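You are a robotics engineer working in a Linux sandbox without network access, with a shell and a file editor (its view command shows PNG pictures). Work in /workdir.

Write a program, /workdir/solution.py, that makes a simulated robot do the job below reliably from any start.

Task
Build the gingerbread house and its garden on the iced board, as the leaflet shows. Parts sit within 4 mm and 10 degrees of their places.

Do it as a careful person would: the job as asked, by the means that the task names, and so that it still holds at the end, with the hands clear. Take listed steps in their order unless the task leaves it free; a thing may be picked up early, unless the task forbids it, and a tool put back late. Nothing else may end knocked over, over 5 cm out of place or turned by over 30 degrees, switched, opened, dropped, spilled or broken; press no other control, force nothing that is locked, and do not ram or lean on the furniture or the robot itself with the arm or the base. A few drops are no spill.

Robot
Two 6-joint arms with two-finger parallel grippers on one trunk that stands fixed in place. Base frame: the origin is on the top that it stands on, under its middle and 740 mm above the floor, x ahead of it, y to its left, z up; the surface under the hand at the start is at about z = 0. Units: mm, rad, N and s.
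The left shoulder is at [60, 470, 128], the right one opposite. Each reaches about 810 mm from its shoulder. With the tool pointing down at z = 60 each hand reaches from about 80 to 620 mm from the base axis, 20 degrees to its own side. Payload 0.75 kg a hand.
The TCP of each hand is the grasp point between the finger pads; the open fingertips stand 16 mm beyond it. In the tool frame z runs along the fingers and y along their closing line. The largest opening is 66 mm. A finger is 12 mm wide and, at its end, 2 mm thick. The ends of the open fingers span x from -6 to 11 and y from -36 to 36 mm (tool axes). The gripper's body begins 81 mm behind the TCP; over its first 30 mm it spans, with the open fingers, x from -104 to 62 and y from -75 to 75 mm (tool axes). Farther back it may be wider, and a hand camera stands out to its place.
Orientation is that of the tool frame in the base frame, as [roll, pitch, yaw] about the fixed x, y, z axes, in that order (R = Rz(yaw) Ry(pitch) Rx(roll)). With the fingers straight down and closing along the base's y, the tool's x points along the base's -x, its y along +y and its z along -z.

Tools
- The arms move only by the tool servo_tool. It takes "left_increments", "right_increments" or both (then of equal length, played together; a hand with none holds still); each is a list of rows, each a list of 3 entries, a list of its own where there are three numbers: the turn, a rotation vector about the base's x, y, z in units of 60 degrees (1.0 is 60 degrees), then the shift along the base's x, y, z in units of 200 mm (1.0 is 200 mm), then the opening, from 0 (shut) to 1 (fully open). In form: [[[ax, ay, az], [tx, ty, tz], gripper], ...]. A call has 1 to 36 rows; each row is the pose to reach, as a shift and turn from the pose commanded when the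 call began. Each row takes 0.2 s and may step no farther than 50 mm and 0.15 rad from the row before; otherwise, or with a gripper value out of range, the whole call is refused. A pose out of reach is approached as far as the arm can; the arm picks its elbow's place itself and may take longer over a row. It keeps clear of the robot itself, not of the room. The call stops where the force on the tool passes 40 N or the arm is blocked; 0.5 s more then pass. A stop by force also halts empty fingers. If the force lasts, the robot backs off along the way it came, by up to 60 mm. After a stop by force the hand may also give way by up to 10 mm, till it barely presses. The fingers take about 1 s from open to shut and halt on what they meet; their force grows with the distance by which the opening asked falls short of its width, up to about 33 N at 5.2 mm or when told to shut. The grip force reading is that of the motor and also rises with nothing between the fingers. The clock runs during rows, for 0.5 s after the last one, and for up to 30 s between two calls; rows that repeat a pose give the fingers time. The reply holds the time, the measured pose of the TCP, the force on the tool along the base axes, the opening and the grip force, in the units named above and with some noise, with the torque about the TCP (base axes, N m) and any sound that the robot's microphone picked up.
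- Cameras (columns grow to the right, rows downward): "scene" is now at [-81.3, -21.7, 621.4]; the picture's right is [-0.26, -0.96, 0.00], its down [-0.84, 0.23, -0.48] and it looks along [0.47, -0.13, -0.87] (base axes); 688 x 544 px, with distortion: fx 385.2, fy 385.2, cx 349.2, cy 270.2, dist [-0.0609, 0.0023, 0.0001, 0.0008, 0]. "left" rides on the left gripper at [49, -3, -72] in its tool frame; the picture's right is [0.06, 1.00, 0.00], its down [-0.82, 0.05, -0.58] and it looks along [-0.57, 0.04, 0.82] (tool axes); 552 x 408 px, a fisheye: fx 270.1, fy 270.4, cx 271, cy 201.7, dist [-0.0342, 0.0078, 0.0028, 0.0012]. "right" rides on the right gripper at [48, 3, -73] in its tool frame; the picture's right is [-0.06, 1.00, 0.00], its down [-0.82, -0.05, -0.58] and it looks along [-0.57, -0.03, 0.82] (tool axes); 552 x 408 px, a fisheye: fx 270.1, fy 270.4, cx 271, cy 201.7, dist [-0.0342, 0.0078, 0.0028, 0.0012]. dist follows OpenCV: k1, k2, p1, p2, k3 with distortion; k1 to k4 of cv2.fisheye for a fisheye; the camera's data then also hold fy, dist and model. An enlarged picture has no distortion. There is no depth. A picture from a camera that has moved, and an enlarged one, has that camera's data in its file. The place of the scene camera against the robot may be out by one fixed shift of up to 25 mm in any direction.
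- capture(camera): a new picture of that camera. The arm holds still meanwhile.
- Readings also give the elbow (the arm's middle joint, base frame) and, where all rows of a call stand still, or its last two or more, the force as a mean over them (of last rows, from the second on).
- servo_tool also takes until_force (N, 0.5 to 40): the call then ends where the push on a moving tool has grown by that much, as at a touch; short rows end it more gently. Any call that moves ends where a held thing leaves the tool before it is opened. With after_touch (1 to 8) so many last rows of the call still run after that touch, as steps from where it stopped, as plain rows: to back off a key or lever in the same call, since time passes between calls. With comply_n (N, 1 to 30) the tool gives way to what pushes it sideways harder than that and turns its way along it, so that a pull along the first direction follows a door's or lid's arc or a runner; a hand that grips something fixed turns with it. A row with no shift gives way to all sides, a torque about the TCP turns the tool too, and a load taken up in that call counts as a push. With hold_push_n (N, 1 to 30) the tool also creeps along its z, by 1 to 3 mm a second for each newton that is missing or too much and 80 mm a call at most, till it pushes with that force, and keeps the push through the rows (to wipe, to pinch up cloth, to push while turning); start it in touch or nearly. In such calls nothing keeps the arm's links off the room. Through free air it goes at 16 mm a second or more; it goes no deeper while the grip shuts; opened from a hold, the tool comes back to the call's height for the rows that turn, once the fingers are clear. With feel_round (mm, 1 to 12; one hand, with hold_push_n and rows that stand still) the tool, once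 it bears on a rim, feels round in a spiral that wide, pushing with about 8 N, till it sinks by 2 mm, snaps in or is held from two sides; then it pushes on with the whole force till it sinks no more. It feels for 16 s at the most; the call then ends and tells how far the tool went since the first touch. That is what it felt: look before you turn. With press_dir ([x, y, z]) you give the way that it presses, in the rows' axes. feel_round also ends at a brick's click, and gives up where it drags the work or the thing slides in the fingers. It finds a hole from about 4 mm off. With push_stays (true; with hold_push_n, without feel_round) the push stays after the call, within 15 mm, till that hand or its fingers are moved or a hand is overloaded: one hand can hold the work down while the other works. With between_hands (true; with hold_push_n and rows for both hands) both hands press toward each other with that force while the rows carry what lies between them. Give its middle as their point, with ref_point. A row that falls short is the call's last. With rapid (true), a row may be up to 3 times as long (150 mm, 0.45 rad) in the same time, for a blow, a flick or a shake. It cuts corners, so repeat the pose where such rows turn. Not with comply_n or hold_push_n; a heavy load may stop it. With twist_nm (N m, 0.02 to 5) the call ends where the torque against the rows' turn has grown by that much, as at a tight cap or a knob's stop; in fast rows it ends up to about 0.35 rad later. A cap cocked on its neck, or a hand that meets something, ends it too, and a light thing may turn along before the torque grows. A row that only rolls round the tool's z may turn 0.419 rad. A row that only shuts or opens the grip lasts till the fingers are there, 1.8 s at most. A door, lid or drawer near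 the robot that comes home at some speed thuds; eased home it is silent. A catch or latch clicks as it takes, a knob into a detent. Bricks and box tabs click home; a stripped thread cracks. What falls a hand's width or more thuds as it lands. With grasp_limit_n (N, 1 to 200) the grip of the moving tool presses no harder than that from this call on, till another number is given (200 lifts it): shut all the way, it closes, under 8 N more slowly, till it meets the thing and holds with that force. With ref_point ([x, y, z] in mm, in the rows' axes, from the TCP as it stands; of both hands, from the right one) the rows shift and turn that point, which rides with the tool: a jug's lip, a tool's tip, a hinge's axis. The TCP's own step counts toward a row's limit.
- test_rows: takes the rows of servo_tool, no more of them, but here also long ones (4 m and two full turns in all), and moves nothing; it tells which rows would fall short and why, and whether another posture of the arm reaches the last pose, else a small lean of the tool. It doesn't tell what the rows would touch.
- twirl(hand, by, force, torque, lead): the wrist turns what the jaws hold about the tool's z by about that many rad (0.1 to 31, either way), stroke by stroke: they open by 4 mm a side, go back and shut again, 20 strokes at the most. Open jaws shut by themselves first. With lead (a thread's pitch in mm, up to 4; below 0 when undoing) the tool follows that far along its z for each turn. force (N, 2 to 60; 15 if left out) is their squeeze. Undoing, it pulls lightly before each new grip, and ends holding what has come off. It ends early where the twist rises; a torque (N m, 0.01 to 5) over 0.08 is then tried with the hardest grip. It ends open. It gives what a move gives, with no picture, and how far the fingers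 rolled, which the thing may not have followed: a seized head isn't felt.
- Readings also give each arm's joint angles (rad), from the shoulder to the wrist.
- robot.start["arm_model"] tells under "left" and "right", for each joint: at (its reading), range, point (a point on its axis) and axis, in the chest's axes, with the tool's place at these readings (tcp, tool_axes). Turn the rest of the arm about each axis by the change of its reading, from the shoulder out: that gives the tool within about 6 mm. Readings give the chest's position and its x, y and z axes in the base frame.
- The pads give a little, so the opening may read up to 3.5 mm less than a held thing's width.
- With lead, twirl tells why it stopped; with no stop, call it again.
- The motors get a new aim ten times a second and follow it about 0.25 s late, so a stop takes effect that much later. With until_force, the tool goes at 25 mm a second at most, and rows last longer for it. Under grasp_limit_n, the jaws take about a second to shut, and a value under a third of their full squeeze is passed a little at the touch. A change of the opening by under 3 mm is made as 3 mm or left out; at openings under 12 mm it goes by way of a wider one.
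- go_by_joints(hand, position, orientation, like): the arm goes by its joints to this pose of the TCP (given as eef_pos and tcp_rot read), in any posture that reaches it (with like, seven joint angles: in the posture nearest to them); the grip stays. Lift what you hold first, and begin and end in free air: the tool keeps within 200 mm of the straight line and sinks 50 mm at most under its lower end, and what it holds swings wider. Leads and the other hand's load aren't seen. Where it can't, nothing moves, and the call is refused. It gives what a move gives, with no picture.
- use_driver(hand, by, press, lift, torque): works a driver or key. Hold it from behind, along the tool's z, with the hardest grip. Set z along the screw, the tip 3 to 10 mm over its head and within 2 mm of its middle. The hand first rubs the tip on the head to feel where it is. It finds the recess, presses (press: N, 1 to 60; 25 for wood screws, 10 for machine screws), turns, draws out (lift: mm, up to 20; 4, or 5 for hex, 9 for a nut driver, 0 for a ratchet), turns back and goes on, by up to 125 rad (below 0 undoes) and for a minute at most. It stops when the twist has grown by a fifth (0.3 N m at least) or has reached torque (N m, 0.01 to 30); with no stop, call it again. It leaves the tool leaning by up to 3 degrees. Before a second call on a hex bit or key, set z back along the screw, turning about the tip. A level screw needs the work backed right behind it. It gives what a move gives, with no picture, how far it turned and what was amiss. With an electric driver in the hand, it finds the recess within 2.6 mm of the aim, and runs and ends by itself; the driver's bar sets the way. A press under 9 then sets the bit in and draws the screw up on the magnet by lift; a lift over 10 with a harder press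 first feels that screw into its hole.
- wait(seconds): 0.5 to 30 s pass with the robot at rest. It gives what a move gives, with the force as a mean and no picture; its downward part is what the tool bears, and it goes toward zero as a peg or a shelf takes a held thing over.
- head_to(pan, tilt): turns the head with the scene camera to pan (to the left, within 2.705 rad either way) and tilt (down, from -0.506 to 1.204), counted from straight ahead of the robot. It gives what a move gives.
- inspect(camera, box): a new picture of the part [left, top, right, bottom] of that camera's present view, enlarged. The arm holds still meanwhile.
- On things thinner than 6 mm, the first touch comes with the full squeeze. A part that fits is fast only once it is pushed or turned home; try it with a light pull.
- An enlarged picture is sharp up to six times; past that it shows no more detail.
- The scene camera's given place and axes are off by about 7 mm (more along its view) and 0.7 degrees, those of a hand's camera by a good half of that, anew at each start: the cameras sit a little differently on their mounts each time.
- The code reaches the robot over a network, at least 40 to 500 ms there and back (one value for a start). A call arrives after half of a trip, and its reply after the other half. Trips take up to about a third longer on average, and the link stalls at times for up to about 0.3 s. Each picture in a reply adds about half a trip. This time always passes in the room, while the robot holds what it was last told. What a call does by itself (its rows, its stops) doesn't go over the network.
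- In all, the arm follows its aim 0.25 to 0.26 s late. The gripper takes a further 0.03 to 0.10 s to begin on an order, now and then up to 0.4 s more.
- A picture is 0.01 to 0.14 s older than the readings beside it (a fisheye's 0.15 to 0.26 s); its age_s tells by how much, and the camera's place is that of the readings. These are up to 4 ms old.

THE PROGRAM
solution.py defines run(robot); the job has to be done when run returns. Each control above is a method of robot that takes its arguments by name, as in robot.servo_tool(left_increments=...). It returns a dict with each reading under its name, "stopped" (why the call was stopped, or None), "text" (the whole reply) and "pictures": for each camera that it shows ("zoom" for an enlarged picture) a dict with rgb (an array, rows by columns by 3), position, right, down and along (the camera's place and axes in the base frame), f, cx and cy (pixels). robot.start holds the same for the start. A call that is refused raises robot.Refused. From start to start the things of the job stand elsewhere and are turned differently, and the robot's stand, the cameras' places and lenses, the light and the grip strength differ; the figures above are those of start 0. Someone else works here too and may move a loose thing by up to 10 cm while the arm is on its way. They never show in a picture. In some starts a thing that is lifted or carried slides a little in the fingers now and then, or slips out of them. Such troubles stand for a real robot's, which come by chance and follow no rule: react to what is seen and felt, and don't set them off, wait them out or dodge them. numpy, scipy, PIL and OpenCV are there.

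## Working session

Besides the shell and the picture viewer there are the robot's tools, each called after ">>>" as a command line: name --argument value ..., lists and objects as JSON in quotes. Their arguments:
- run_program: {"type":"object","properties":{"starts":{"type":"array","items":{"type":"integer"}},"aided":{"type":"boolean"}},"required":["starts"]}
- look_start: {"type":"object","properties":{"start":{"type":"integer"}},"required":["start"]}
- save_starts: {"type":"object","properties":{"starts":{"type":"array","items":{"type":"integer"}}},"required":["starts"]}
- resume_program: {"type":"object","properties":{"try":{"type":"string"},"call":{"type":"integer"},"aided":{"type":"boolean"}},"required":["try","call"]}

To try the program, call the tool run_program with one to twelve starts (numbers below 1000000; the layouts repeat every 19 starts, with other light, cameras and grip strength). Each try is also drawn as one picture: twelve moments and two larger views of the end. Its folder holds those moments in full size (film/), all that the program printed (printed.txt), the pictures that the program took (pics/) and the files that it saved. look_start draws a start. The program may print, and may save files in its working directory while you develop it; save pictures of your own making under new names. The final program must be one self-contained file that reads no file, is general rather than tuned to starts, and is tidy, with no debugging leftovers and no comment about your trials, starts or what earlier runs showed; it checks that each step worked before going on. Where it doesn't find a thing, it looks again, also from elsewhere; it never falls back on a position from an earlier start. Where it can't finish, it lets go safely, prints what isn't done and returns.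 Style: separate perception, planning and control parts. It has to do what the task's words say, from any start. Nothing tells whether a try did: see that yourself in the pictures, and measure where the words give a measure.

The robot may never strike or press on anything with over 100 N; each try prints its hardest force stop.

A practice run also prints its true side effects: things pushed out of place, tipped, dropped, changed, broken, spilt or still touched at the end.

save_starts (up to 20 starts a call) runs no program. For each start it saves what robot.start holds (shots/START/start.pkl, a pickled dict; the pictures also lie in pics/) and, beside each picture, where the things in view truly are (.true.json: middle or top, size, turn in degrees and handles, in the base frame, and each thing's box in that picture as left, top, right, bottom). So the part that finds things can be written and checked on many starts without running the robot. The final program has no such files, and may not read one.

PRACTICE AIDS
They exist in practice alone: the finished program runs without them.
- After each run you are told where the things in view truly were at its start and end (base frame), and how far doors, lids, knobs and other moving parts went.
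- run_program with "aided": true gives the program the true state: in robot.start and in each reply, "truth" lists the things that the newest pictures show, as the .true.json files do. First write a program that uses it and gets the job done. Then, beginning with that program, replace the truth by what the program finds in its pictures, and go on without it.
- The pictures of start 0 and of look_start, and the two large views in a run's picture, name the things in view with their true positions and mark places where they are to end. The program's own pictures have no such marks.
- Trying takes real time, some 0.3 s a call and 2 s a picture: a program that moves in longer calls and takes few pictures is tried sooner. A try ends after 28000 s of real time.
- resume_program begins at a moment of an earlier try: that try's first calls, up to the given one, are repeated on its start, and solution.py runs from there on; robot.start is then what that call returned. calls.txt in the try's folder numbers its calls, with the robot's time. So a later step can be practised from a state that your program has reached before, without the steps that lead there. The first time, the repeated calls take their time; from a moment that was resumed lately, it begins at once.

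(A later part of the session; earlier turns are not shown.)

```bash
cd /workdir; ls; ls src dev runs; wc -l src/* dev/*.py; cat src/00_head.py
```

```text
dev
mont.py
pics
runs
shots
solution.py
src
start0
v
dev:
an2.py
an3.py
an4.py
armdata.pkl
armdata.py
armfit.py
armfit2.py
cal_board.py
cal_finger.py
cal_parts.py
calib.py
handeye.pkl
hyst.py
keepout.pkl
kin0.py
lib0.py
load.py
probe.py
probe2.py
probe3.py
rect.py
survey.py
surveyfit.pkl
t1.py
t2.py
world0.py

runs:
002_start2
003_start2
004_start2
005_start2
006_start2
007_start14
007_start4
008_start14
009_start0
009_start1
009_start2
009_start3
009_start4
009_start5
009_start6
009_start7
009_start8
009_start9

src:
00_head.py
10_shapes.py
20_kinematics.py
30_vision.py
60_control.py
  131 src/00_head.py
  207 src/10_shapes.py
  128 src/20_kinematics.py
  273 src/30_vision.py
   41 src/60_control.py
   13 dev/an2.py
   29 dev/an3.py
   13 dev/an4.py
   21 dev/armdata.py
   24 dev/armfit.py
   23 dev/armfit2.py
   18 dev/cal_board.py
   28 dev/cal_finger.py
   39 dev/cal_parts.py
   57 dev/calib.py
   23 dev/hyst.py
   32 dev/kin0.py
   30 dev/lib0.py
   20 dev/load.py
   44 dev/probe.py
   84 dev/probe2.py
   54 dev/probe3.py
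   31 dev/rect.py
   32 dev/survey.py
    6 dev/t1.py
   21 dev/t2.py
   41 dev/world0.py
 1463 total
"""Build the gingerbread house and its garden on the iced board.

The file has five parts: geometry and shapes, perception, planning, control, and the job itself.
Lengths are in mm and angles in rad. A pose is a 4 x 4 matrix, and a twist is a shift followed by a turn.
"""
import itertools
from collections import namedtuple

import cv2
import numpy as np
from scipy.spatial import ConvexHull
from scipy.spatial.transform import Rotation


# ======================================================================================================================
# Geometry
# ======================================================================================================================

DEG = np.pi / 180
UP = np.array([0.0, 0.0, 1.0])


def shift(x=0.0, y=0.0, z=0.0):
    pose = np.eye(4)
    pose[:3, 3] = x, y, z
    return pose


def turn(x=0.0, y=0.0, z=0.0):
    """The pose of a rotation vector."""
    pose = np.eye(4)
    pose[:3, :3] = cv2.Rodrigues(np.array([x, y, z], float))[0]
    return pose


def from_twist(twist):
    return shift(*twist[:3]) @ turn(*twist[3:])


def to_twist(pose):
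    return np.r_[pose[:3, 3], Rotation.from_matrix(pose[:3, :3]).as_rotvec()]


def inverse(pose):
    result = np.eye(4)
    result[:3, :3] = pose[:3, :3].T
    result[:3, 3] = -pose[:3, :3].T @ pose[:3, 3]
    return result


def between(start, end):
    """The twist, in the axes of start, that leads to end."""
    return to_twist(inverse(start) @ end)


def blend(start, end, share):
    return start @ from_twist(share * between(start, end))


def apply(pose, points):
    return np.asarray(points) @ pose[:3, :3].T + pose[:3, 3]


def unit(vectors):
    return vectors / np.maximum(np.linalg.norm(vectors, axis=-1, keepdims=True), 1e-9)


def yaw_of(pose):
    return np.arctan2(pose[1, 0], pose[0, 0])


def spread(shifts, turns):
    """The covariance of a twist from its standard deviations in mm and degrees."""
    return np.diag(np.r_[np.broadcast_to(shifts, 3), np.broadcast_to(turns, 3) * DEG] ** 2)


def carry_twist(pose):
    """The matrix that re-expresses a twist of a frame as one of the frame at the given pose in it."""
    back = pose[:3, :3].T
    return np.block([[back, -back @ np.cross(np.eye(3), pose[:3, 3])], [np.zeros((3, 3)), back]])


class Shape:
    """A rigid thing as a union of coloured convex solids, each given by the points that span it."""

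    def __init__(self, solids, trim=()):
        solids, self.bulk = [*solids, *trim], len(solids)
        self.points = np.concatenate([points for points, _ in solids])
        self.colours = np.array([colour for _, colour in solids])
        self.centres = np.array([points.mean(0) for points, _ in solids])
        self.radii = np.array([np.linalg.norm(points - points.mean(0), axis=1).max() for points, _ in solids])
        self.planes, edges, first = [], [], 0
        for index, (points, _) in enumerate(solids):
            hull = ConvexHull(points)
            self.planes.append(np.unique(hull.equations.round(4), axis=0))
            for face, corner in itertools.product(range(len(hull.simplices)), range(3)):
                other = hull.neighbors[face, corner]
                if other > face and hull.equations[face, :3] @ hull.equations[other, :3] < 0.9999:
                    a, b = np.delete(hull.simplices[face], corner)
                    cuts = int(np.linalg.norm(points[a] - points[b]) / 8) + 1
                    edges += [(index, first + a, first + b, k / cuts, (k + 1) / cuts,
                               *hull.equations[face], *hull.equations[other]) for k in range(cuts)]
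            first += len(points)
        edges = np.array(edges)
        self.edge_solid, self.edge_points = edges[:, 0].astype(int), edges[:, 1:3].astype(int)
        self.edge_span, self.edge_faces = edges[:, 3:5], edges[:, 5:].reshape(-1, 2, 4)
        self.low, self.high = self.points.min(0), self.points.max(0)
        self.centre, self.radius = (self.low + self.high) / 2, np.linalg.norm(self.high - self.low) / 2

    def along_edges(self, edges, shares):
        a, b = self.points[self.edge_points[edges, 0]], self.points[self.edge_points[edges, 1]]
        return a + (b - a) * shares[:, None]

    def cast(self, eye, rays):
        """The distance along each unit ray to the first solid that it meets, and that solid's colour."""
        depths, colours = np.full(len(rays), np.inf), np.full(len(rays), -1)
        offsets = self.centres - eye
        near = (offsets ** 2).sum(1)[:, None] - np.maximum(offsets @ rays.T, 0) ** 2 < self.radii[:, None] ** 2
        for index in np.flatnonzero(near.any(1)):
            chosen, planes = np.flatnonzero(near[index]), self.planes[index]
            slopes = rays[chosen] @ planes[:, :3].T + 1e-12
            crossings = -(planes[:, :3] @ eye + planes[:, 3]) / slopes
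            enter = np.where(slopes < 0, crossings, -np.inf).max(1)
            leave = np.where(slopes > 0, crossings, np.inf).min(1)
            hit = (enter < leave) & (enter > 0) & (enter < depths[chosen])
            depths[chosen[hit]], colours[chosen[hit]] = enter[hit], self.colours[index]
        return depths, colours

    def clearance(self, points):
        """How far each point lies outside the solids, the trim left out."""
        return np.min([(points @ planes[:, :3].T + planes[:, 3]).max(1) for planes in self.planes[:self.bulk]], axis=0)
```

```bash
cd /workdir; cat src/10_shapes.py
```

```text
# ======================================================================================================================
# Shapes of the things. Each stands on its origin, with x along its width, y to its back and z up.
# ======================================================================================================================

WHITE, BLUE, BROWN, WOOD, RED, YELLOW, GREEN, BLACK, CRIMSON = range(9)
THICKNESS = 6.0
SIDES = (-1, 1)


def box(xs, ys, zs, colour):
    return np.array(list(itertools.product(xs, ys, zs)), float), colour


def rounded_box(xs, ys, zs, radius, colour):
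    middle = np.mean([xs, ys, zs], axis=1)
    half = np.maximum(np.ptp([xs, ys, zs], axis=1) / 2 - radius, 0.01)
    corner = unit(np.array([[2, 0, 0], [0, 2, 0], [0, 0, 2], [1, 1, 0], [1, 0, 1], [0, 1, 1], [1, 1, 1]], float))
    signs = np.array(list(itertools.product(SIDES, repeat=3)))
    return (middle + signs[:, None] * (half + radius * corner)).reshape(-1, 3), colour


def turned(profile, colour):
    """A solid of revolution from (radius, z) pairs."""
    angles = np.arange(20) * np.pi / 10
    return np.array([(r * np.cos(a), r * np.sin(a), z) for r, z in profile for a in angles]), colour


def slab(outline, colour, ys=(-THICKNESS / 2, THICKNESS / 2)):
    return np.array([(x, y, z) for x, z in outline for y in ys], float), colour


def mirror(outline):
    return [(-x, z) for x, z in outline]


def biscuit(middles=(), pairs=()):
    """An upright biscuit from the right halves of convex outlines on its middle line and from paired outlines."""
    outlines = [half + mirror(half) for half in middles] + list(pairs) + [mirror(outline) for outline in pairs]
    return [slab(outline, BROWN) for outline in outlines]


def stroke(start, end, width):
    start, end = np.array(start, float), np.array(end, float)
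    across = unit(end - start)[::-1] * (-width / 2, width / 2)
    return [start + across, end + across, end - across, start - across]


def icing(outlines, colour=WHITE):
    """Icing on both faces of an upright biscuit, mirrored where it lies beside the middle line."""
    outlines = [*outlines, *(mirror(outline) for outline in outlines if min(x for x, _ in outline) > -3)]
    return [slab(outline, colour, (side * THICKNESS / 2, side * (THICKNESS / 2 + 0.6)))
            for outline in outlines for side in SIDES]


def square(x, z, size):
    return [(x + i * size / 2, z + j * size / 2) for i, j in itertools.product(SIDES, SIDES)]


def ring(x, y, z, radius, tube):
    angles, section = np.arange(17) * np.pi / 8, np.arange(8) * np.pi / 4
    radii = radius + tube * np.cos(section)
    loops = [np.c_[x + radii * np.cos(a), y + radii * np.sin(a), z + tube * np.sin(section)] for a in angles]
    return [(np.r_[a, b], WHITE) for a, b in zip(loops, loops[1:])]


def board_layout():
    """The middles of the seats on the board."""
    return dict(top=12.6, house=50.0, wall=43.5, gable=43.5, tree=(101.0, 50.0), man=(-88.0, -42.0),
                fence=(88.0, -94.0), snowman=(88.0, -42.0), path=(26.0, -26.0, 33.0))


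def board_solids():
    seats = board_layout()
    top, house, wall, gable = (seats[name] for name in ("top", "house", "wall", "gable"))
    width, beside = 6.3, 7.2

    def bead(x, y, length, lengthwise):
        half = np.array([length, width])[::1 if lengthwise else -1] / 2
        return rounded_box((x - half[0], x + half[0]), (y - half[1], y + half[1]), (top - 0.7, top + 8.7), 2.5, WHITE)

    def socket(x, y, length):
        return [solid for side in SIDES for solid in (bead(x, y + side * beside, length, True),
                                                      bead(x + side * (length / 2 + 2.9), y, 16.4, False))]

    beads = socket(*seats["man"], 38.5)
    rings = ring(*seats["snowman"], top + 2.2, 16.2, 2.5)
    for side in SIDES:
        beads += socket(side * seats["tree"][0], seats["tree"][1], 26.5)
        beads += socket(side * seats["fence"][0], seats["fence"][1], 60.4)
        for end in SIDES:
            beads += [bead(side * 33.6, house + end * (gable + beside), 37.0, True),
                      bead(side * 25.6, house + end * (gable - beside), 21.0, True),
                      bead(side * 54.2, house + end * gable, 11.8, False),
                      bead(side * wall + end * beside, house, 59.9, False)]
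        x, y, pitch = seats["path"]
        for row in range(3):
            rings += ring(side * x, y - row * pitch, top + 2.2, 12.7, 2.6)
    glaze = box(np.multiply(SIDES, 129.0), np.multiply(SIDES, 112.0), (top - 1, top), BLUE)
    return [rounded_box((-132, 132), (-115, 115), (0, top - 0.8), 1.4, CRIMSON), glaze, *beads], rings


def gable_solids(door):
    apex, foot, shoulder, eave, notch = (0, 104.0), (49.5, 0), (49.5, 32.0), (69.5, 41.0), (66.0, 48.0)
    hook = [eave, (74.0, 46.0), (71.0, 51.0), notch]
    lines = [stroke((0, 96.0), (58.0, 46.5), 2.2)]
    if not door:
        return (biscuit([[foot, shoulder], [shoulder, eave, notch, apex]], [hook]),
                icing(lines + [square(20.0, 29.0, 19.0)]))
    half, spring = 13.5, 33.0
    arch = [(np.cos(a), np.sin(a)) for a in np.arange(4) * np.pi / 6]
    inner = [(half * c, spring + half * s) for c, s in arch]
    piping = [((half + 2.8) * c, spring + (half + 2.8) * s) for c, s in arch]
    slope = [(x, apex[1] + (notch[1] - apex[1]) * x / notch[0]) for x, _ in inner]
    pairs = [hook, [(half, 0), foot, shoulder, inner[0]], [inner[0], shoulder, eave, notch, slope[0]]]
    pairs += [inner[k:k + 2] + slope[k:k + 2] for k in range(3)]
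    lines += [stroke(a, b, 1.8) for a, b in zip([(piping[0][0], 9.0)] + piping, piping)]
    return biscuit(pairs=pairs), icing(lines + [square(0, 67.5, 17.5)])


def wall_solids():
    half = 38.5
    return biscuit([[(half, 0), (half, 60.0)]]), icing([square(17.0, 32.0, 19.0)])


def tree_solids():
    trunk, low, middle, high = 11.8, 13.5, 33.0, 53.0
    tiers = [[(trunk, 0), (trunk, low)], [(25.0, low), (11.5, middle)], [(19.5, middle), (9.0, high)],
             [(13.5, high), (0, 80.0)]]
    garlands = [((0, 17.0), (18.0, 20.0)), ((0, 25.0), (11.0, 28.0)), ((0, 37.0), (14.0, 40.0)),
                ((0, 45.0), (8.0, 48.0)), ((0, 56.5), (9.0, 59.5))]
    return biscuit(tiers), icing([stroke(a, b, 1.6) for a, b in garlands], GREEN)


def man_solids():
    waist, chest, arm, reach, head = (11.0, 26.5), 46.5, 39.0, 19.0, 57.0
    quarter = [(np.cos(a), np.sin(a)) for a in np.arange(-3, 4) * np.pi / 6]
    middles = [[(0, 17.0), waist, (waist[0], chest)], [(reach + 5.7 * c, arm + 5.7 * s) for c, s in quarter],
               [(11.5 * c, head + 11.5 * s) for c, s in quarter]]
    leg = [(3.0, 0), (18.0, 0), waist, (0, 17.0)]
    return biscuit(middles, [leg]), icing([stroke((19.0, arm - 4.0), (19.0, arm + 4.0), 1.8)])


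def fence_solids():
    half, rail, shoulder, top, pitch, width = 29.0, 20.0, 32.0, 38.0, 16.0, 5.0
    xs = (pitch / 2, pitch * 3 / 2)
    pickets = [[(x - width, rail), (x + width, rail), (x + width, shoulder), (x, top), (x - width, shoulder)]
               for x in xs]
    lines = [stroke((x, 12.0), (x, 32.0), 1.8) for x in xs] + [stroke((0, 16.0), (27.0, 16.0), 1.8)]
    return biscuit([[(half, 0), (half, rail)]], pickets), icing(lines)


def roof_solids():
    knob = turned([(9.0, THICKNESS), (9.0, 15.0), (8.0, 18.5), (6.0, 20.0)], RED)
    lattice, pitch, across, along = [], 22.0, 31.0, 55.0
    for side, row in itertools.product(SIDES, range(-3, 4)):
        xs = max(-across, -along - row * pitch), min(across, along - row * pitch)
        line = stroke(*[(side * x, x + row * pitch) for x in xs], 1.9)
        lattice.append((np.array([(x, y, THICKNESS + z) for x, y in line for z in (0, 0.7)]), WHITE))
    return [box(np.multiply(SIDES, 41.0), np.multiply(SIDES, 59.0), (0, THICKNESS), BROWN), knob], lattice


def chimney_solids():
    half, deep, notch, top = 15.0, 10.0, 12.5, 35.0
    leg = [(half, 0), (half, top), (0, top), (0, notch)]
    cap = rounded_box(np.multiply(SIDES, 17.0), np.multiply(SIDES, 12.0), (top, 40.0), 2, WHITE)
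    return [slab(leg, BROWN, (-deep, deep)), slab(mirror(leg), BROWN, (-deep, deep)), cap], []


def snowman_solids():
    neck, brim = 21.0, 37.0
    return [turned([(10.0, 0), (12.5, 4.0), (12.5, 16.0), (9.0, neck)], WHITE),
            turned([(10.3, neck), (10.3, 24.0)], RED), turned([(9.5, neck), (9.5, brim)], WHITE),
            turned([(10.0, brim), (10.0, 39.0)], BLACK), turned([(6.2, brim), (6.2, 48.0)], BLACK)], []


def gumdrop_solids(colour):
    return [turned([(9.0, 0), (9.0, 7.0), (7.8, 13.0), (5.5, 17.0)], colour)], []


def rack_layout():
    """The height of a rack's grooves, and their spacing."""
    return 10.0, 42.0


def rack_solids(grooves):
    floor, pitch = rack_layout()
    xs = np.multiply(SIDES, 54.0 if grooves == 4 else 35.0)
    ys = (np.arange(grooves) - (grooves - 1) / 2) * pitch
    base = box(xs, (ys[0] - 12.0, ys[-1] + 12.0), (0, floor), WOOD)
    return [base] + [box(xs, (y + side * 4.5, y + side * 10.5), (floor, 20.0), WOOD) for y in ys for side in SIDES], []


def finger_solids(side):
    """A finger in the tool's axes, with its pad on the plane y = 0."""
    sections = [(16, -1.8, 8.1, 0, 1.7), (-45, -24.1, 20.1, 6.1, 28.6)]
    return [(np.array([(x, side * y, z) for z, *sizes in sections for x in sizes[:2] for y in sizes[2:]]), BLACK)], []


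SHAPES = {name: Shape(*solids) for name, solids in {
    "board": board_solids(), "house rack": rack_solids(4), "garden rack": rack_solids(5),
    "window gable": gable_solids(False), "door gable": gable_solids(True), "wall": wall_solids(),
    "tree": tree_solids(), "man": man_solids(), "fence": fence_solids(), "roof": roof_solids(),
    "chimney": chimney_solids(), "snowman": snowman_solids(), "red gumdrop": gumdrop_solids(RED),
    "yellow gumdrop": gumdrop_solids(YELLOW), "green gumdrop": gumdrop_solids(GREEN),
    "finger -1": finger_solids(-1), "finger 1": finger_solids(1)}.items()}
```

```bash
cd /workdir; cat src/20_kinematics.py; cat src/30_vision.py; cat src/60_control.py
```

```text
# ======================================================================================================================
# The arm's kinematics. Joints: waist, shoulder, elbow, forearm roll, wrist pitch, wrist roll.
# ======================================================================================================================

UPPER_ARM, FOREARM, TOOL = np.array([59.55, 0.0, 300.0]), 300.0, 199.85
JOINT_LOW = np.array([-2.9, -1.7, 0.50, -2.9, 0.25, -2.95])
JOINT_HIGH = np.array([2.9, 1.15, 3.0, 2.9, 2.1, 2.95])
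TOOL_DOWN = turn(y=np.pi)


def about(axis, angles):
    """Rotation matrices about y (axis 1) or z (axis 2)."""
    i, j = (axis + 1) % 3, (axis + 2) % 3
    matrices = np.zeros((*np.shape(angles), 3, 3))
    matrices[..., axis, axis] = 1
    matrices[..., i, i] = matrices[..., j, j] = np.cos(angles)
    matrices[..., j, i] = np.sin(angles)
    matrices[..., i, j] = -np.sin(angles)
    return matrices


class Linkage:
    """The nominal arm. Its methods take one set of joint angles or one pose, or an array of them."""

    def __init__(self, shoulder):
        self.shoulder = np.array(shoulder, float)

    def links(self, joints):
        """The joints' axes, the elbow, the wrist and the tool's pose."""
        waist = about(2, joints[..., 0])
        upper = waist @ about(1, joints[..., 1])
        fore = upper @ about(1, joints[..., 2])
        rolled = fore @ about(2, joints[..., 3])
        tool = np.zeros((*joints.shape[:-1], 4, 4))
        tool[..., :3, :3] = rolled @ about(1, joints[..., 4]) @ about(2, joints[..., 5])
        elbow = self.shoulder + upper @ UPPER_ARM
        wrist = elbow + FOREARM * fore[..., 2]
        tool[..., :3, 3], tool[..., 3, 3] = wrist + TOOL * tool[..., :3, 2], 1
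        axes = np.stack([waist[..., 2], upper[..., 1], fore[..., 1], fore[..., 2], rolled[..., 1], tool[..., :3, 2]], -2)
        return axes, elbow, wrist, tool

    def tool(self, joints):
        return self.links(joints)[3]

    def jacobian(self, joints):
        """The tool's twist, in its own axes, for each joint's turn."""
        axes, elbow, wrist, tool = self.links(joints)
        levers = tool[:3, 3] - np.array([self.shoulder, self.shoulder, elbow, wrist, wrist, wrist])
        return np.c_[np.cross(axes, levers) @ tool[:3, :3], axes @ tool[:3, :3]].T

    def loads(self, joints):
        """The weight that each joint bears, as a share of the most that it can come to."""
        axes, elbow, wrist, tool = self.links(joints)
        hand = 0.85 * (70 * tool[..., :3, 2] - 8 * tool[..., :3, 0])
        fore = hand + 1.275 * (wrist - elbow)
        whole = fore + 2.23 * (elbow - self.shoulder)
        moments = np.stack([whole, whole, fore, hand, hand, hand], -2)
        return (moments[..., 0] * axes[..., 1] - moments[..., 1] * axes[..., 0]) / [1, 1100, 440, 60, 60, 60]

    def joints(self, tool):
        """The joint angles for a tool pose, with the elbow up and the wrist pitched forward."""
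        reach = tool[..., :3, 3] - TOOL * tool[..., :3, 2] - self.shoulder
        upper, lean = np.linalg.norm(UPPER_ARM), np.arctan2(UPPER_ARM[0], UPPER_ARM[2])
        bend = np.arccos(np.clip(((reach ** 2).sum(-1) - upper ** 2 - FOREARM ** 2) / (2 * upper * FOREARM), -1, 1))
        waist = np.arctan2(reach[..., 1], reach[..., 0])
        shoulder = (np.arctan2(np.hypot(reach[..., 0], reach[..., 1]), reach[..., 2]) - lean
                    - np.arctan2(FOREARM * np.sin(bend), upper + FOREARM * np.cos(bend)))
        rest = about(1, -shoulder - bend - lean) @ about(2, -waist) @ tool[..., :3, :3]
        return np.stack([waist, shoulder, bend + lean, np.arctan2(rest[..., 1, 2], rest[..., 0, 2]),
                         np.arccos(np.clip(rest[..., 2, 2], -1, 1)), np.arctan2(rest[..., 2, 1], -rest[..., 2, 0])], -1)


def joint_room(joints):
    """How far the joint that is nearest to a limit is from it; below zero the pose is out of reach."""
    return np.minimum(joints - JOINT_LOW, JOINT_HIGH - joints).min(-1)


class ArmModel:
    """Where the tool truly is at given readings: the nominal arm, with errors that are learnt from pictures.

    The errors are the joints' offsets, their sag under load, and a twist of the arm's foot about the shoulder.
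    """

    DOUBTS = np.r_[[2.5 * DEG] * 6, [0.4 * DEG] * 5, 1.2 * DEG, 30, 30, 2, 0.6 * DEG, 0.6 * DEG, 3 * DEG]
    SIGHTING_NOISE = spread(0.3, 0.12)

    def __init__(self, shoulder):
        self.linkage, self.sightings = Linkage(shoulder), []
        self.errors, self.covariance = np.zeros(18), np.diag(self.DOUBTS ** 2)

    @property
    def foot(self):
        return shift(*self.linkage.shoulder) @ from_twist(self.errors[12:]) @ shift(*-self.linkage.shoulder)

    def bend(self, joints):
        return self.errors[:6] + self.errors[6:12] * self.linkage.loads(joints)

    def tool(self, joints):
        return self.foot @ self.linkage.tool(joints + self.bend(joints))

    def joints(self, tool):
        bent = self.linkage.joints(inverse(self.foot) @ tool)
        return bent - self.bend(bent)

    def slopes(self, joints):
        jacobian = self.linkage.jacobian(joints + self.bend(joints))
        reach = shift(*-self.linkage.shoulder) @ self.linkage.tool(joints)
        return np.c_[jacobian, jacobian * self.linkage.loads(joints), carry_twist(reach)]

    def doubt(self, joints):
        slopes = self.slopes(joints)
        return slopes @ self.covariance @ slopes.T + self.SIGHTING_NOISE

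    def learn(self, joints, tool, doubt):
        """Take in that the tool was seen at this pose. Gives the sighting's misfit in standard deviations."""
        self.sightings.append((joints, tool, np.linalg.inv(doubt + self.SIGHTING_NOISE)))
        for _ in range(4):
            weight = np.diag(self.DOUBTS ** -2)
            pull = -weight @ self.errors
            for joints, tool, sureness in self.sightings:
                slopes, error = self.slopes(joints), between(self.tool(joints), tool)
                weight = weight + slopes.T @ sureness @ slopes
                pull = pull + slopes.T @ sureness @ error
            self.covariance = np.linalg.inv(weight)
            self.errors = self.errors + self.covariance @ pull
        return np.sqrt(error @ sureness @ error / 6)


# ======================================================================================================================
# Perception: fitting the shapes to the edges in pictures
# ======================================================================================================================

# The look of each colour: log(red / green), log(blue / green) and darkness.
LOOKS = np.array([[0, 0, 0], [-0.16, 0.10, 0], [0.50, -0.56, 0], [0.20, -0.33, 0], [1.12, 0.09, 0],
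                  [0.17, -1.44, 0], [-0.78, -0.55, 0], [0, 0.03, 0.6], [0.75, 0.13, 0]], np.float32)
LOOK_SLACK = np.array([0.2, 0.13, 0.27, 0.2, 0.45, 0.5, 0.42, 0.25, 0.42], np.float32)


class Frame:
    """A pose relative to a parent frame, with the covariance of its error and the shape that rides on it."""

    def __init__(self, pose, doubt=None, shape=None, parent=None):
        self.pose, self.doubt, self.shape, self.parent = pose, doubt, shape, parent

    @property
    def world(self):
        return self.pose if self.parent is None else self.parent.world @ self.pose

    def rides_on(self, frame):
        return self is frame or (self.parent is not None and self.parent.rides_on(frame))

    def attach(self, parent):
        self.pose, self.parent = self.world if parent is None else inverse(parent.world) @ self.world, parent


def chroma(rgb):
    logs = np.log(rgb.astype(np.float32) + 6)
    return logs[..., ::2] - logs[..., 1:2]


def colour_cast(rgb):
    """The chroma of the pale, nearly grey things that fill most of a wide picture."""
    tints = chroma(rgb)
    return np.median(tints[(rgb.max(2) > 90) & (np.abs(tints).max(2) < 0.3)], axis=0)


class View:
    """An undistorted picture and the frame of the camera that took it."""

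    def __init__(self, picture, camera, cast):
        self.camera, self.f, self.middle = camera, picture["f"], np.array([picture["cx"], picture["cy"]])
        self.rgb = picture["rgb"].astype(np.float32)
        self.size = np.array(self.rgb.shape[1::-1])
        smooth = cv2.GaussianBlur(self.rgb, (0, 0), 0.7)
        tints, value = chroma(smooth) - cast, smooth.max(2)
        pale = np.clip(1.8 - np.linalg.norm(tints, axis=2) / 0.25, 0, 1)
        dark = np.clip((0.52 - value / max(np.percentile(value, 92), 130)) / 0.2, 0, 1) * pale
        self.looks = np.dstack([tints, dark * LOOKS[BLACK, 2]]).astype(np.float32)

    def project(self, points):
        """The pixels and depths of points of the world."""
        local = apply(inverse(self.camera.world), points)
        return self.middle + self.f * local[..., :2] / np.maximum(local[..., 2:], 1), local[..., 2]

    def rays(self, pixels):
        flat = (np.asarray(pixels, float) - self.middle) / self.f
        return unit(np.concatenate([flat, np.ones_like(flat[..., :1])], -1)) @ self.camera.world[:3, :3].T

    def on_level(self, pixels, height):
        eye, rays = self.camera.world[:3, 3], self.rays(pixels)
        return eye + rays * (height - eye[2]) / np.minimum(rays[..., 2:], -1e-3)

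    def holds(self, pixels, margin=4):
        return ((pixels > margin) & (pixels < self.size - 1 - margin)).all(-1)

    def likeness(self, colour):
        return likeness(self.looks, colour)


def likeness(looks, colours):
    return np.exp(-(((looks - LOOKS[colours]) ** 2).sum(-1) / LOOK_SLACK[colours] ** 2) ** 2 / 2)


def pick_up(image, pixels):
    """The image's values at pixels given as rows by columns by 2."""
    return cv2.remap(image, pixels.astype(np.float32), None, cv2.INTER_LINEAR, borderMode=cv2.BORDER_REPLICATE)


Outline = namedtuple("Outline", "view body edges shares points normals inside outside")


def first_hits(view, pixels, bodies):
    """The depth and colour of what the model shows at these pixels; the marble top counts as white."""
    eye, rays = view.camera.world[:3, 3], view.rays(pixels)
    depths, colours = np.full(len(rays), np.inf), np.full(len(rays), WHITE)
    for body in bodies:
        back = inverse(body.world)
        own_eye, own_rays = apply(back, eye), rays @ back[:3, :3].T
        offset = body.shape.centre - own_eye
        near = np.flatnonzero(offset @ offset - np.maximum(own_rays @ offset, 0) ** 2 < body.shape.radius ** 2)
        if len(near):
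            depth, colour = body.shape.cast(own_eye, own_rays[near])
            closer = depth < depths[near]
            depths[near[closer]], colours[near[closer]] = depth[closer], colour[closer]
    return depths, colours


def silhouette(view, body, spacing):
    """Evenly spaced points on the silhouettes of a body's solids, with their outward normals in the picture."""
    shape, pose, camera = body.shape, body.world, view.camera.world
    eye = apply(inverse(pose), camera[:3, 3])
    facing = shape.edge_faces @ np.r_[eye, 1]
    edges = np.flatnonzero(facing[:, 0] * facing[:, 1] < 0)
    ends = np.stack([shape.along_edges(edges, shape.edge_span[edges, k]) for k in (0, 1)], 1)
    pixels, depths = view.project(apply(pose, ends))
    lengths = np.linalg.norm(pixels[:, 0] - pixels[:, 1], axis=1) * ((depths > 15).all(1) & view.holds(pixels).any(1))
    totals = np.cumsum(lengths)
    marks = np.arange(spacing / 2, lengths.sum(), spacing)
    chosen = np.minimum(np.searchsorted(totals, marks), len(edges) - 1)
    edges, ends, part = edges[chosen], ends[chosen], (totals[chosen] - marks) / lengths[chosen]
    shares = shape.edge_span[edges, 0] * part + shape.edge_span[edges, 1] * (1 - part)
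    planes = np.cross(ends[:, 0] - eye, ends[:, 1] - eye)
    planes *= np.sign(((eye - shape.centres[shape.edge_solid[edges]]) * planes).sum(1))[:, None]
    normals = unit(planes @ (camera[:3, :3].T @ pose[:3, :3])[:2].T)
    return Outline(view, body, edges, shares, shape.along_edges(edges, shares), normals,
                   shape.colours[shape.edge_solid[edges]], np.full(len(edges), WHITE))


def narrow(outline, chosen):
    return Outline(outline.view, outline.body, *(values[chosen] for values in outline[2:]))


def outlines(view, targets, bodies, most=260):
    """For each target, the points of its outline that should show as a change of colour in the view."""
    found = []
    for body in targets:
        outline = silhouette(view, body, 4.0)
        if len(outline.edges) > 4 * most:
            outline = silhouette(view, body, len(outline.edges) / most)
        points = apply(body.world, outline.points)
        pixels = view.project(points)[0]
        ranges = np.linalg.norm(points - view.camera.world[:3, 3], axis=1)
        probes = pixels + np.array([-1.0, 1.0, 2.5])[:, None, None] * outline.normals
        depths, colours = (values.reshape(3, -1) for values in first_hits(view, probes.reshape(-1, 2), bodies))
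        slack = 2 + 12 * ranges / view.f
        shows = (view.holds(pixels) & (colours[0] == outline.inside) & (colours[1] != outline.inside)
                 & (colours[1] == colours[2]) & (depths[1] > ranges - slack))
        found.append(narrow(outline._replace(outside=colours[1]), shows))
    return found


def edge_scores(outline, inner, outer):
    """How well the looks on the two sides of candidate places match the outline's colours, from 0 to 1."""
    inside, outside = outline.inside[:, None], outline.outside[:, None]
    contrast = LOOKS[inside] - LOOKS[outside]
    step = np.clip(((inner - outer) * contrast).sum(-1) / (contrast ** 2).sum(-1), 0, 1.2)
    hidden = np.where((inside == BLACK) | (outside == BLACK), 0, np.maximum(inner[..., 2], outer[..., 2]))
    backdrop = np.maximum(likeness(outer, outside), 0.6 * (outside == WHITE))
    return step * likeness(inner, inside) * backdrop * (1 - hidden / LOOKS[BLACK, 2])


def find_edges(outline, reach):
    """Search along each normal. Gives the pixels of the edges and how sure each is."""
    view, count = outline.view, len(outline.edges)
    pixels = view.project(apply(outline.body.world, outline.points))[0]
    steps = np.arange(-reach - 2, reach + 3)
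    looks = pick_up(view.looks, pixels[:, None] + steps[:, None] * outline.normals[:, None])
    scores = edge_scores(outline, looks[:, :-4], looks[:, 4:])
    best = (scores * (1 - 0.35 * (steps[2:-2] / reach) ** 2)).argmax(1)
    sureness, offsets = scores[np.arange(count), best], steps[2:-2][best].astype(float)
    faint = (outline.inside <= BLUE) & (outline.outside <= BLUE)
    for _ in range(2):
        across = offsets[:, None] + np.linspace(-2, 2, 9)
        rgb = pick_up(view.rgb, pixels[:, None] + across[..., None] * outline.normals[:, None])
        rgb[faint] *= 100 / (rgb[faint].mean(-1, keepdims=True) + 1)
        change = rgb[:, :1] - rgb[:, -1:]
        share = np.clip(((rgb - rgb[:, -1:]) * change).sum(-1) / ((change ** 2).sum(-1) + 1), 0, 1)
        offsets += (share.sum(1) - 0.5) / 2 - 2
    found = pixels + offsets[:, None] * outline.normals
    return found, np.where((sureness > 0.25) & view.holds(found), np.minimum(sureness / 0.6, 1), 0)


def misfit(outline, found, free):
    """The distances in pixels from the outline to the found edges, and their slopes by the free frames' twists."""
    view = outline.view
    points = apply(outline.body.world, outline.points)
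    pixels, depths = view.project(points)
    pull = np.c_[view.f * outline.normals, -((pixels - view.middle) * outline.normals).sum(1)] / depths[:, None]
    pull = pull @ view.camera.world[:3, :3].T
    slopes = np.zeros((len(points), 6 * len(free)))
    for index, frame in enumerate(free):
        sign = outline.body.rides_on(frame) - view.camera.rides_on(frame)
        if sign:
            pose = frame.world
            slopes[:, 6 * index:6 * index + 6] = sign * np.c_[pull @ pose[:3, :3],
                                                              np.cross(points - pose[:3, 3], pull) @ pose[:3, :3]]
    return ((found - pixels) * outline.normals).sum(1), slopes


class Fit:
    """Moves the free frames so that the targets' outlines meet the edges in the views.

    sights pairs each view with its targets, and bodies lists all that can hide them or lie behind them.
    The frames' poses and doubts at the outset are the prior.
    """

    EDGE_NOISE = 1.5

    def __init__(self, free, sights, bodies):
        self.free, self.sights, self.bodies = free, sights, bodies
        self.priors = [(frame.pose, frame.doubt) for frame in free]
        self.prior_weight = np.zeros((6 * len(free),) * 2)
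        for index, frame in enumerate(free):
            self.prior_weight[6 * index:6 * index + 6, 6 * index:6 * index + 6] = np.linalg.inv(frame.doubt)
        self.weight, self.matches = self.prior_weight, []

    def outlines(self):
        found = [outline for view, targets in self.sights for outline in outlines(view, targets, self.bodies)]
        return [outline for outline in found if len(outline.edges)]

    def departure(self):
        return np.concatenate([between(pose, frame.pose) for frame, (pose, _) in zip(self.free, self.priors)])

    def step(self, matches, scale):
        self.weight, pull = self.prior_weight.copy(), -self.prior_weight @ self.departure()
        for outline, found, sureness in matches:
            errors, slopes = misfit(outline, found, self.free)
            weights = sureness / (1 + (errors / scale) ** 2) ** 2 / max(self.EDGE_NOISE, scale) ** 2
            self.weight += slopes.T @ (slopes * weights[:, None])
            pull += slopes.T @ (errors * weights)
        for frame, twist in zip(self.free, np.linalg.solve(self.weight, pull).reshape(-1, 6)):
            frame.pose = frame.pose @ from_twist(twist)

    def slide(self, reach):
        """Begin from the shift of each picture, of up to reach pixels, that matches its outlines best."""
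        steps = np.linspace(-reach, reach, 25)
        shifts = np.stack(np.meshgrid(steps, steps), -1).reshape(-1, 2)
        gap, matches, found = max(2.0, reach / 10), [], self.outlines()
        for view, _ in self.sights:
            own = [narrow(outline, slice(None, None, len(outline.edges) // 150 + 1))
                   for outline in found if outline.view is view]
            pixels = [view.project(apply(outline.body.world, outline.points))[0] for outline in own]
            totals = np.zeros(len(shifts))
            for outline, places in zip(own, pixels):
                places, across = places[:, None] + shifts, gap * outline.normals[:, None]
                totals += edge_scores(outline, pick_up(view.looks, places - across),
                                      pick_up(view.looks, places + across)).sum(0)
            best = shifts[(totals * (1 - 0.1 * (shifts ** 2).sum(1) / reach ** 2)).argmax()]
            matches += [(outline, places + best, np.ones(len(places))) for outline, places in zip(own, pixels)]
        for scale in (2 * reach, reach / 4, 3):
            self.step(matches, scale)
        return self

    def refine(self, reaches=(12, 8, 5, 3)):
        for reach in reaches:
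            found = self.outlines()
            for _ in range(2):
                self.matches = [(outline, *find_edges(outline, reach)) for outline in found]
                for scale in (reach, reach / 2):
                    self.step(self.matches, scale)
        return self

    def support(self, body, view=None):
        """How many of a body's outline points met an edge, and how many were looked for."""
        met = sought = 0
        for outline, found, sureness in self.matches:
            if outline.body is body and view in (None, outline.view):
                met += int(((np.abs(misfit(outline, found, [])[0]) < 1.5) & (sureness > 0)).sum())
                sought += len(found)
        return met, sought

    def accept(self):
        covariance = np.linalg.inv(self.weight)
        for index, frame in enumerate(self.free):
            frame.doubt = covariance[6 * index:6 * index + 6, 6 * index:6 * index + 6]

    def undo(self):
        for frame, (pose, doubt) in zip(self.free, self.priors):
            frame.pose, frame.doubt = pose, doubt


# ======================================================================================================================
# Control
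# ======================================================================================================================

FULL_OPENING = 66.0
READING_SIGNS = {"left": 1, "right": -1}


class Friction:
    """How far each joint rests from its command: a band, set by the joint's load, that is tuned from the readings."""

    MIDDLES = np.array([[0, 2.5, 6.5, 0, -1.0, 0.3], [0, 30.0, 0, 4.0, 7.0, 0]]) / 1000
    HALF_WIDTHS = np.array([[2.6, 9.0, 9.0, 2.3, 4.6, 3.2], [0, 15.0, 0, 0, 0, 0]]) / 1000
    LASTING, LOCAL, NOISE = np.array([1.0, 1.5]) / 1000, np.array([2.5, 1.5]) / 1000, 0.0008

    def __init__(self, linkage):
        self.linkage = linkage
        self.tuning = np.zeros((6, 4))
        self.doubt = np.tile(np.diag(np.r_[self.LASTING, self.LOCAL] ** 2), (6, 1, 1))

    def lag(self, joints, ways):
        """Reading minus command after a move in these directions; a way of 0 gives the middle of the band."""
        loads, tuning = self.linkage.loads(joints), self.tuning[:, :2] + self.tuning[:, 2:]
        middle = self.MIDDLES[0] + self.MIDDLES[1] * loads + tuning[:, 0]
        half_width = self.HALF_WIDTHS[0] + self.HALF_WIDTHS[1] * np.abs(loads) + tuning[:, 1]
        return middle - ways * np.maximum(half_width, 0)

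    def forget(self, distance):
        """What was tuned for one posture fades on the way to another."""
        keep = np.r_[1, 1, [np.exp(-distance / 0.5)] * 2]
        self.tuning *= keep
        self.doubt = self.doubt * np.outer(keep, keep) + np.diag((1 - keep ** 2) * np.r_[0, 0, self.LOCAL] ** 2)

    def learn(self, ways, errors):
        for joint in np.flatnonzero(ways):
            slope = np.array([1, -ways[joint]] * 2)
            gain = self.doubt[joint] @ slope / (slope @ self.doubt[joint] @ slope + self.NOISE ** 2)
            self.tuning[joint] += gain * np.clip(errors[joint], -0.012, 0.012)
            self.doubt[joint] -= np.outer(gain, slope @ self.doubt[joint])
```

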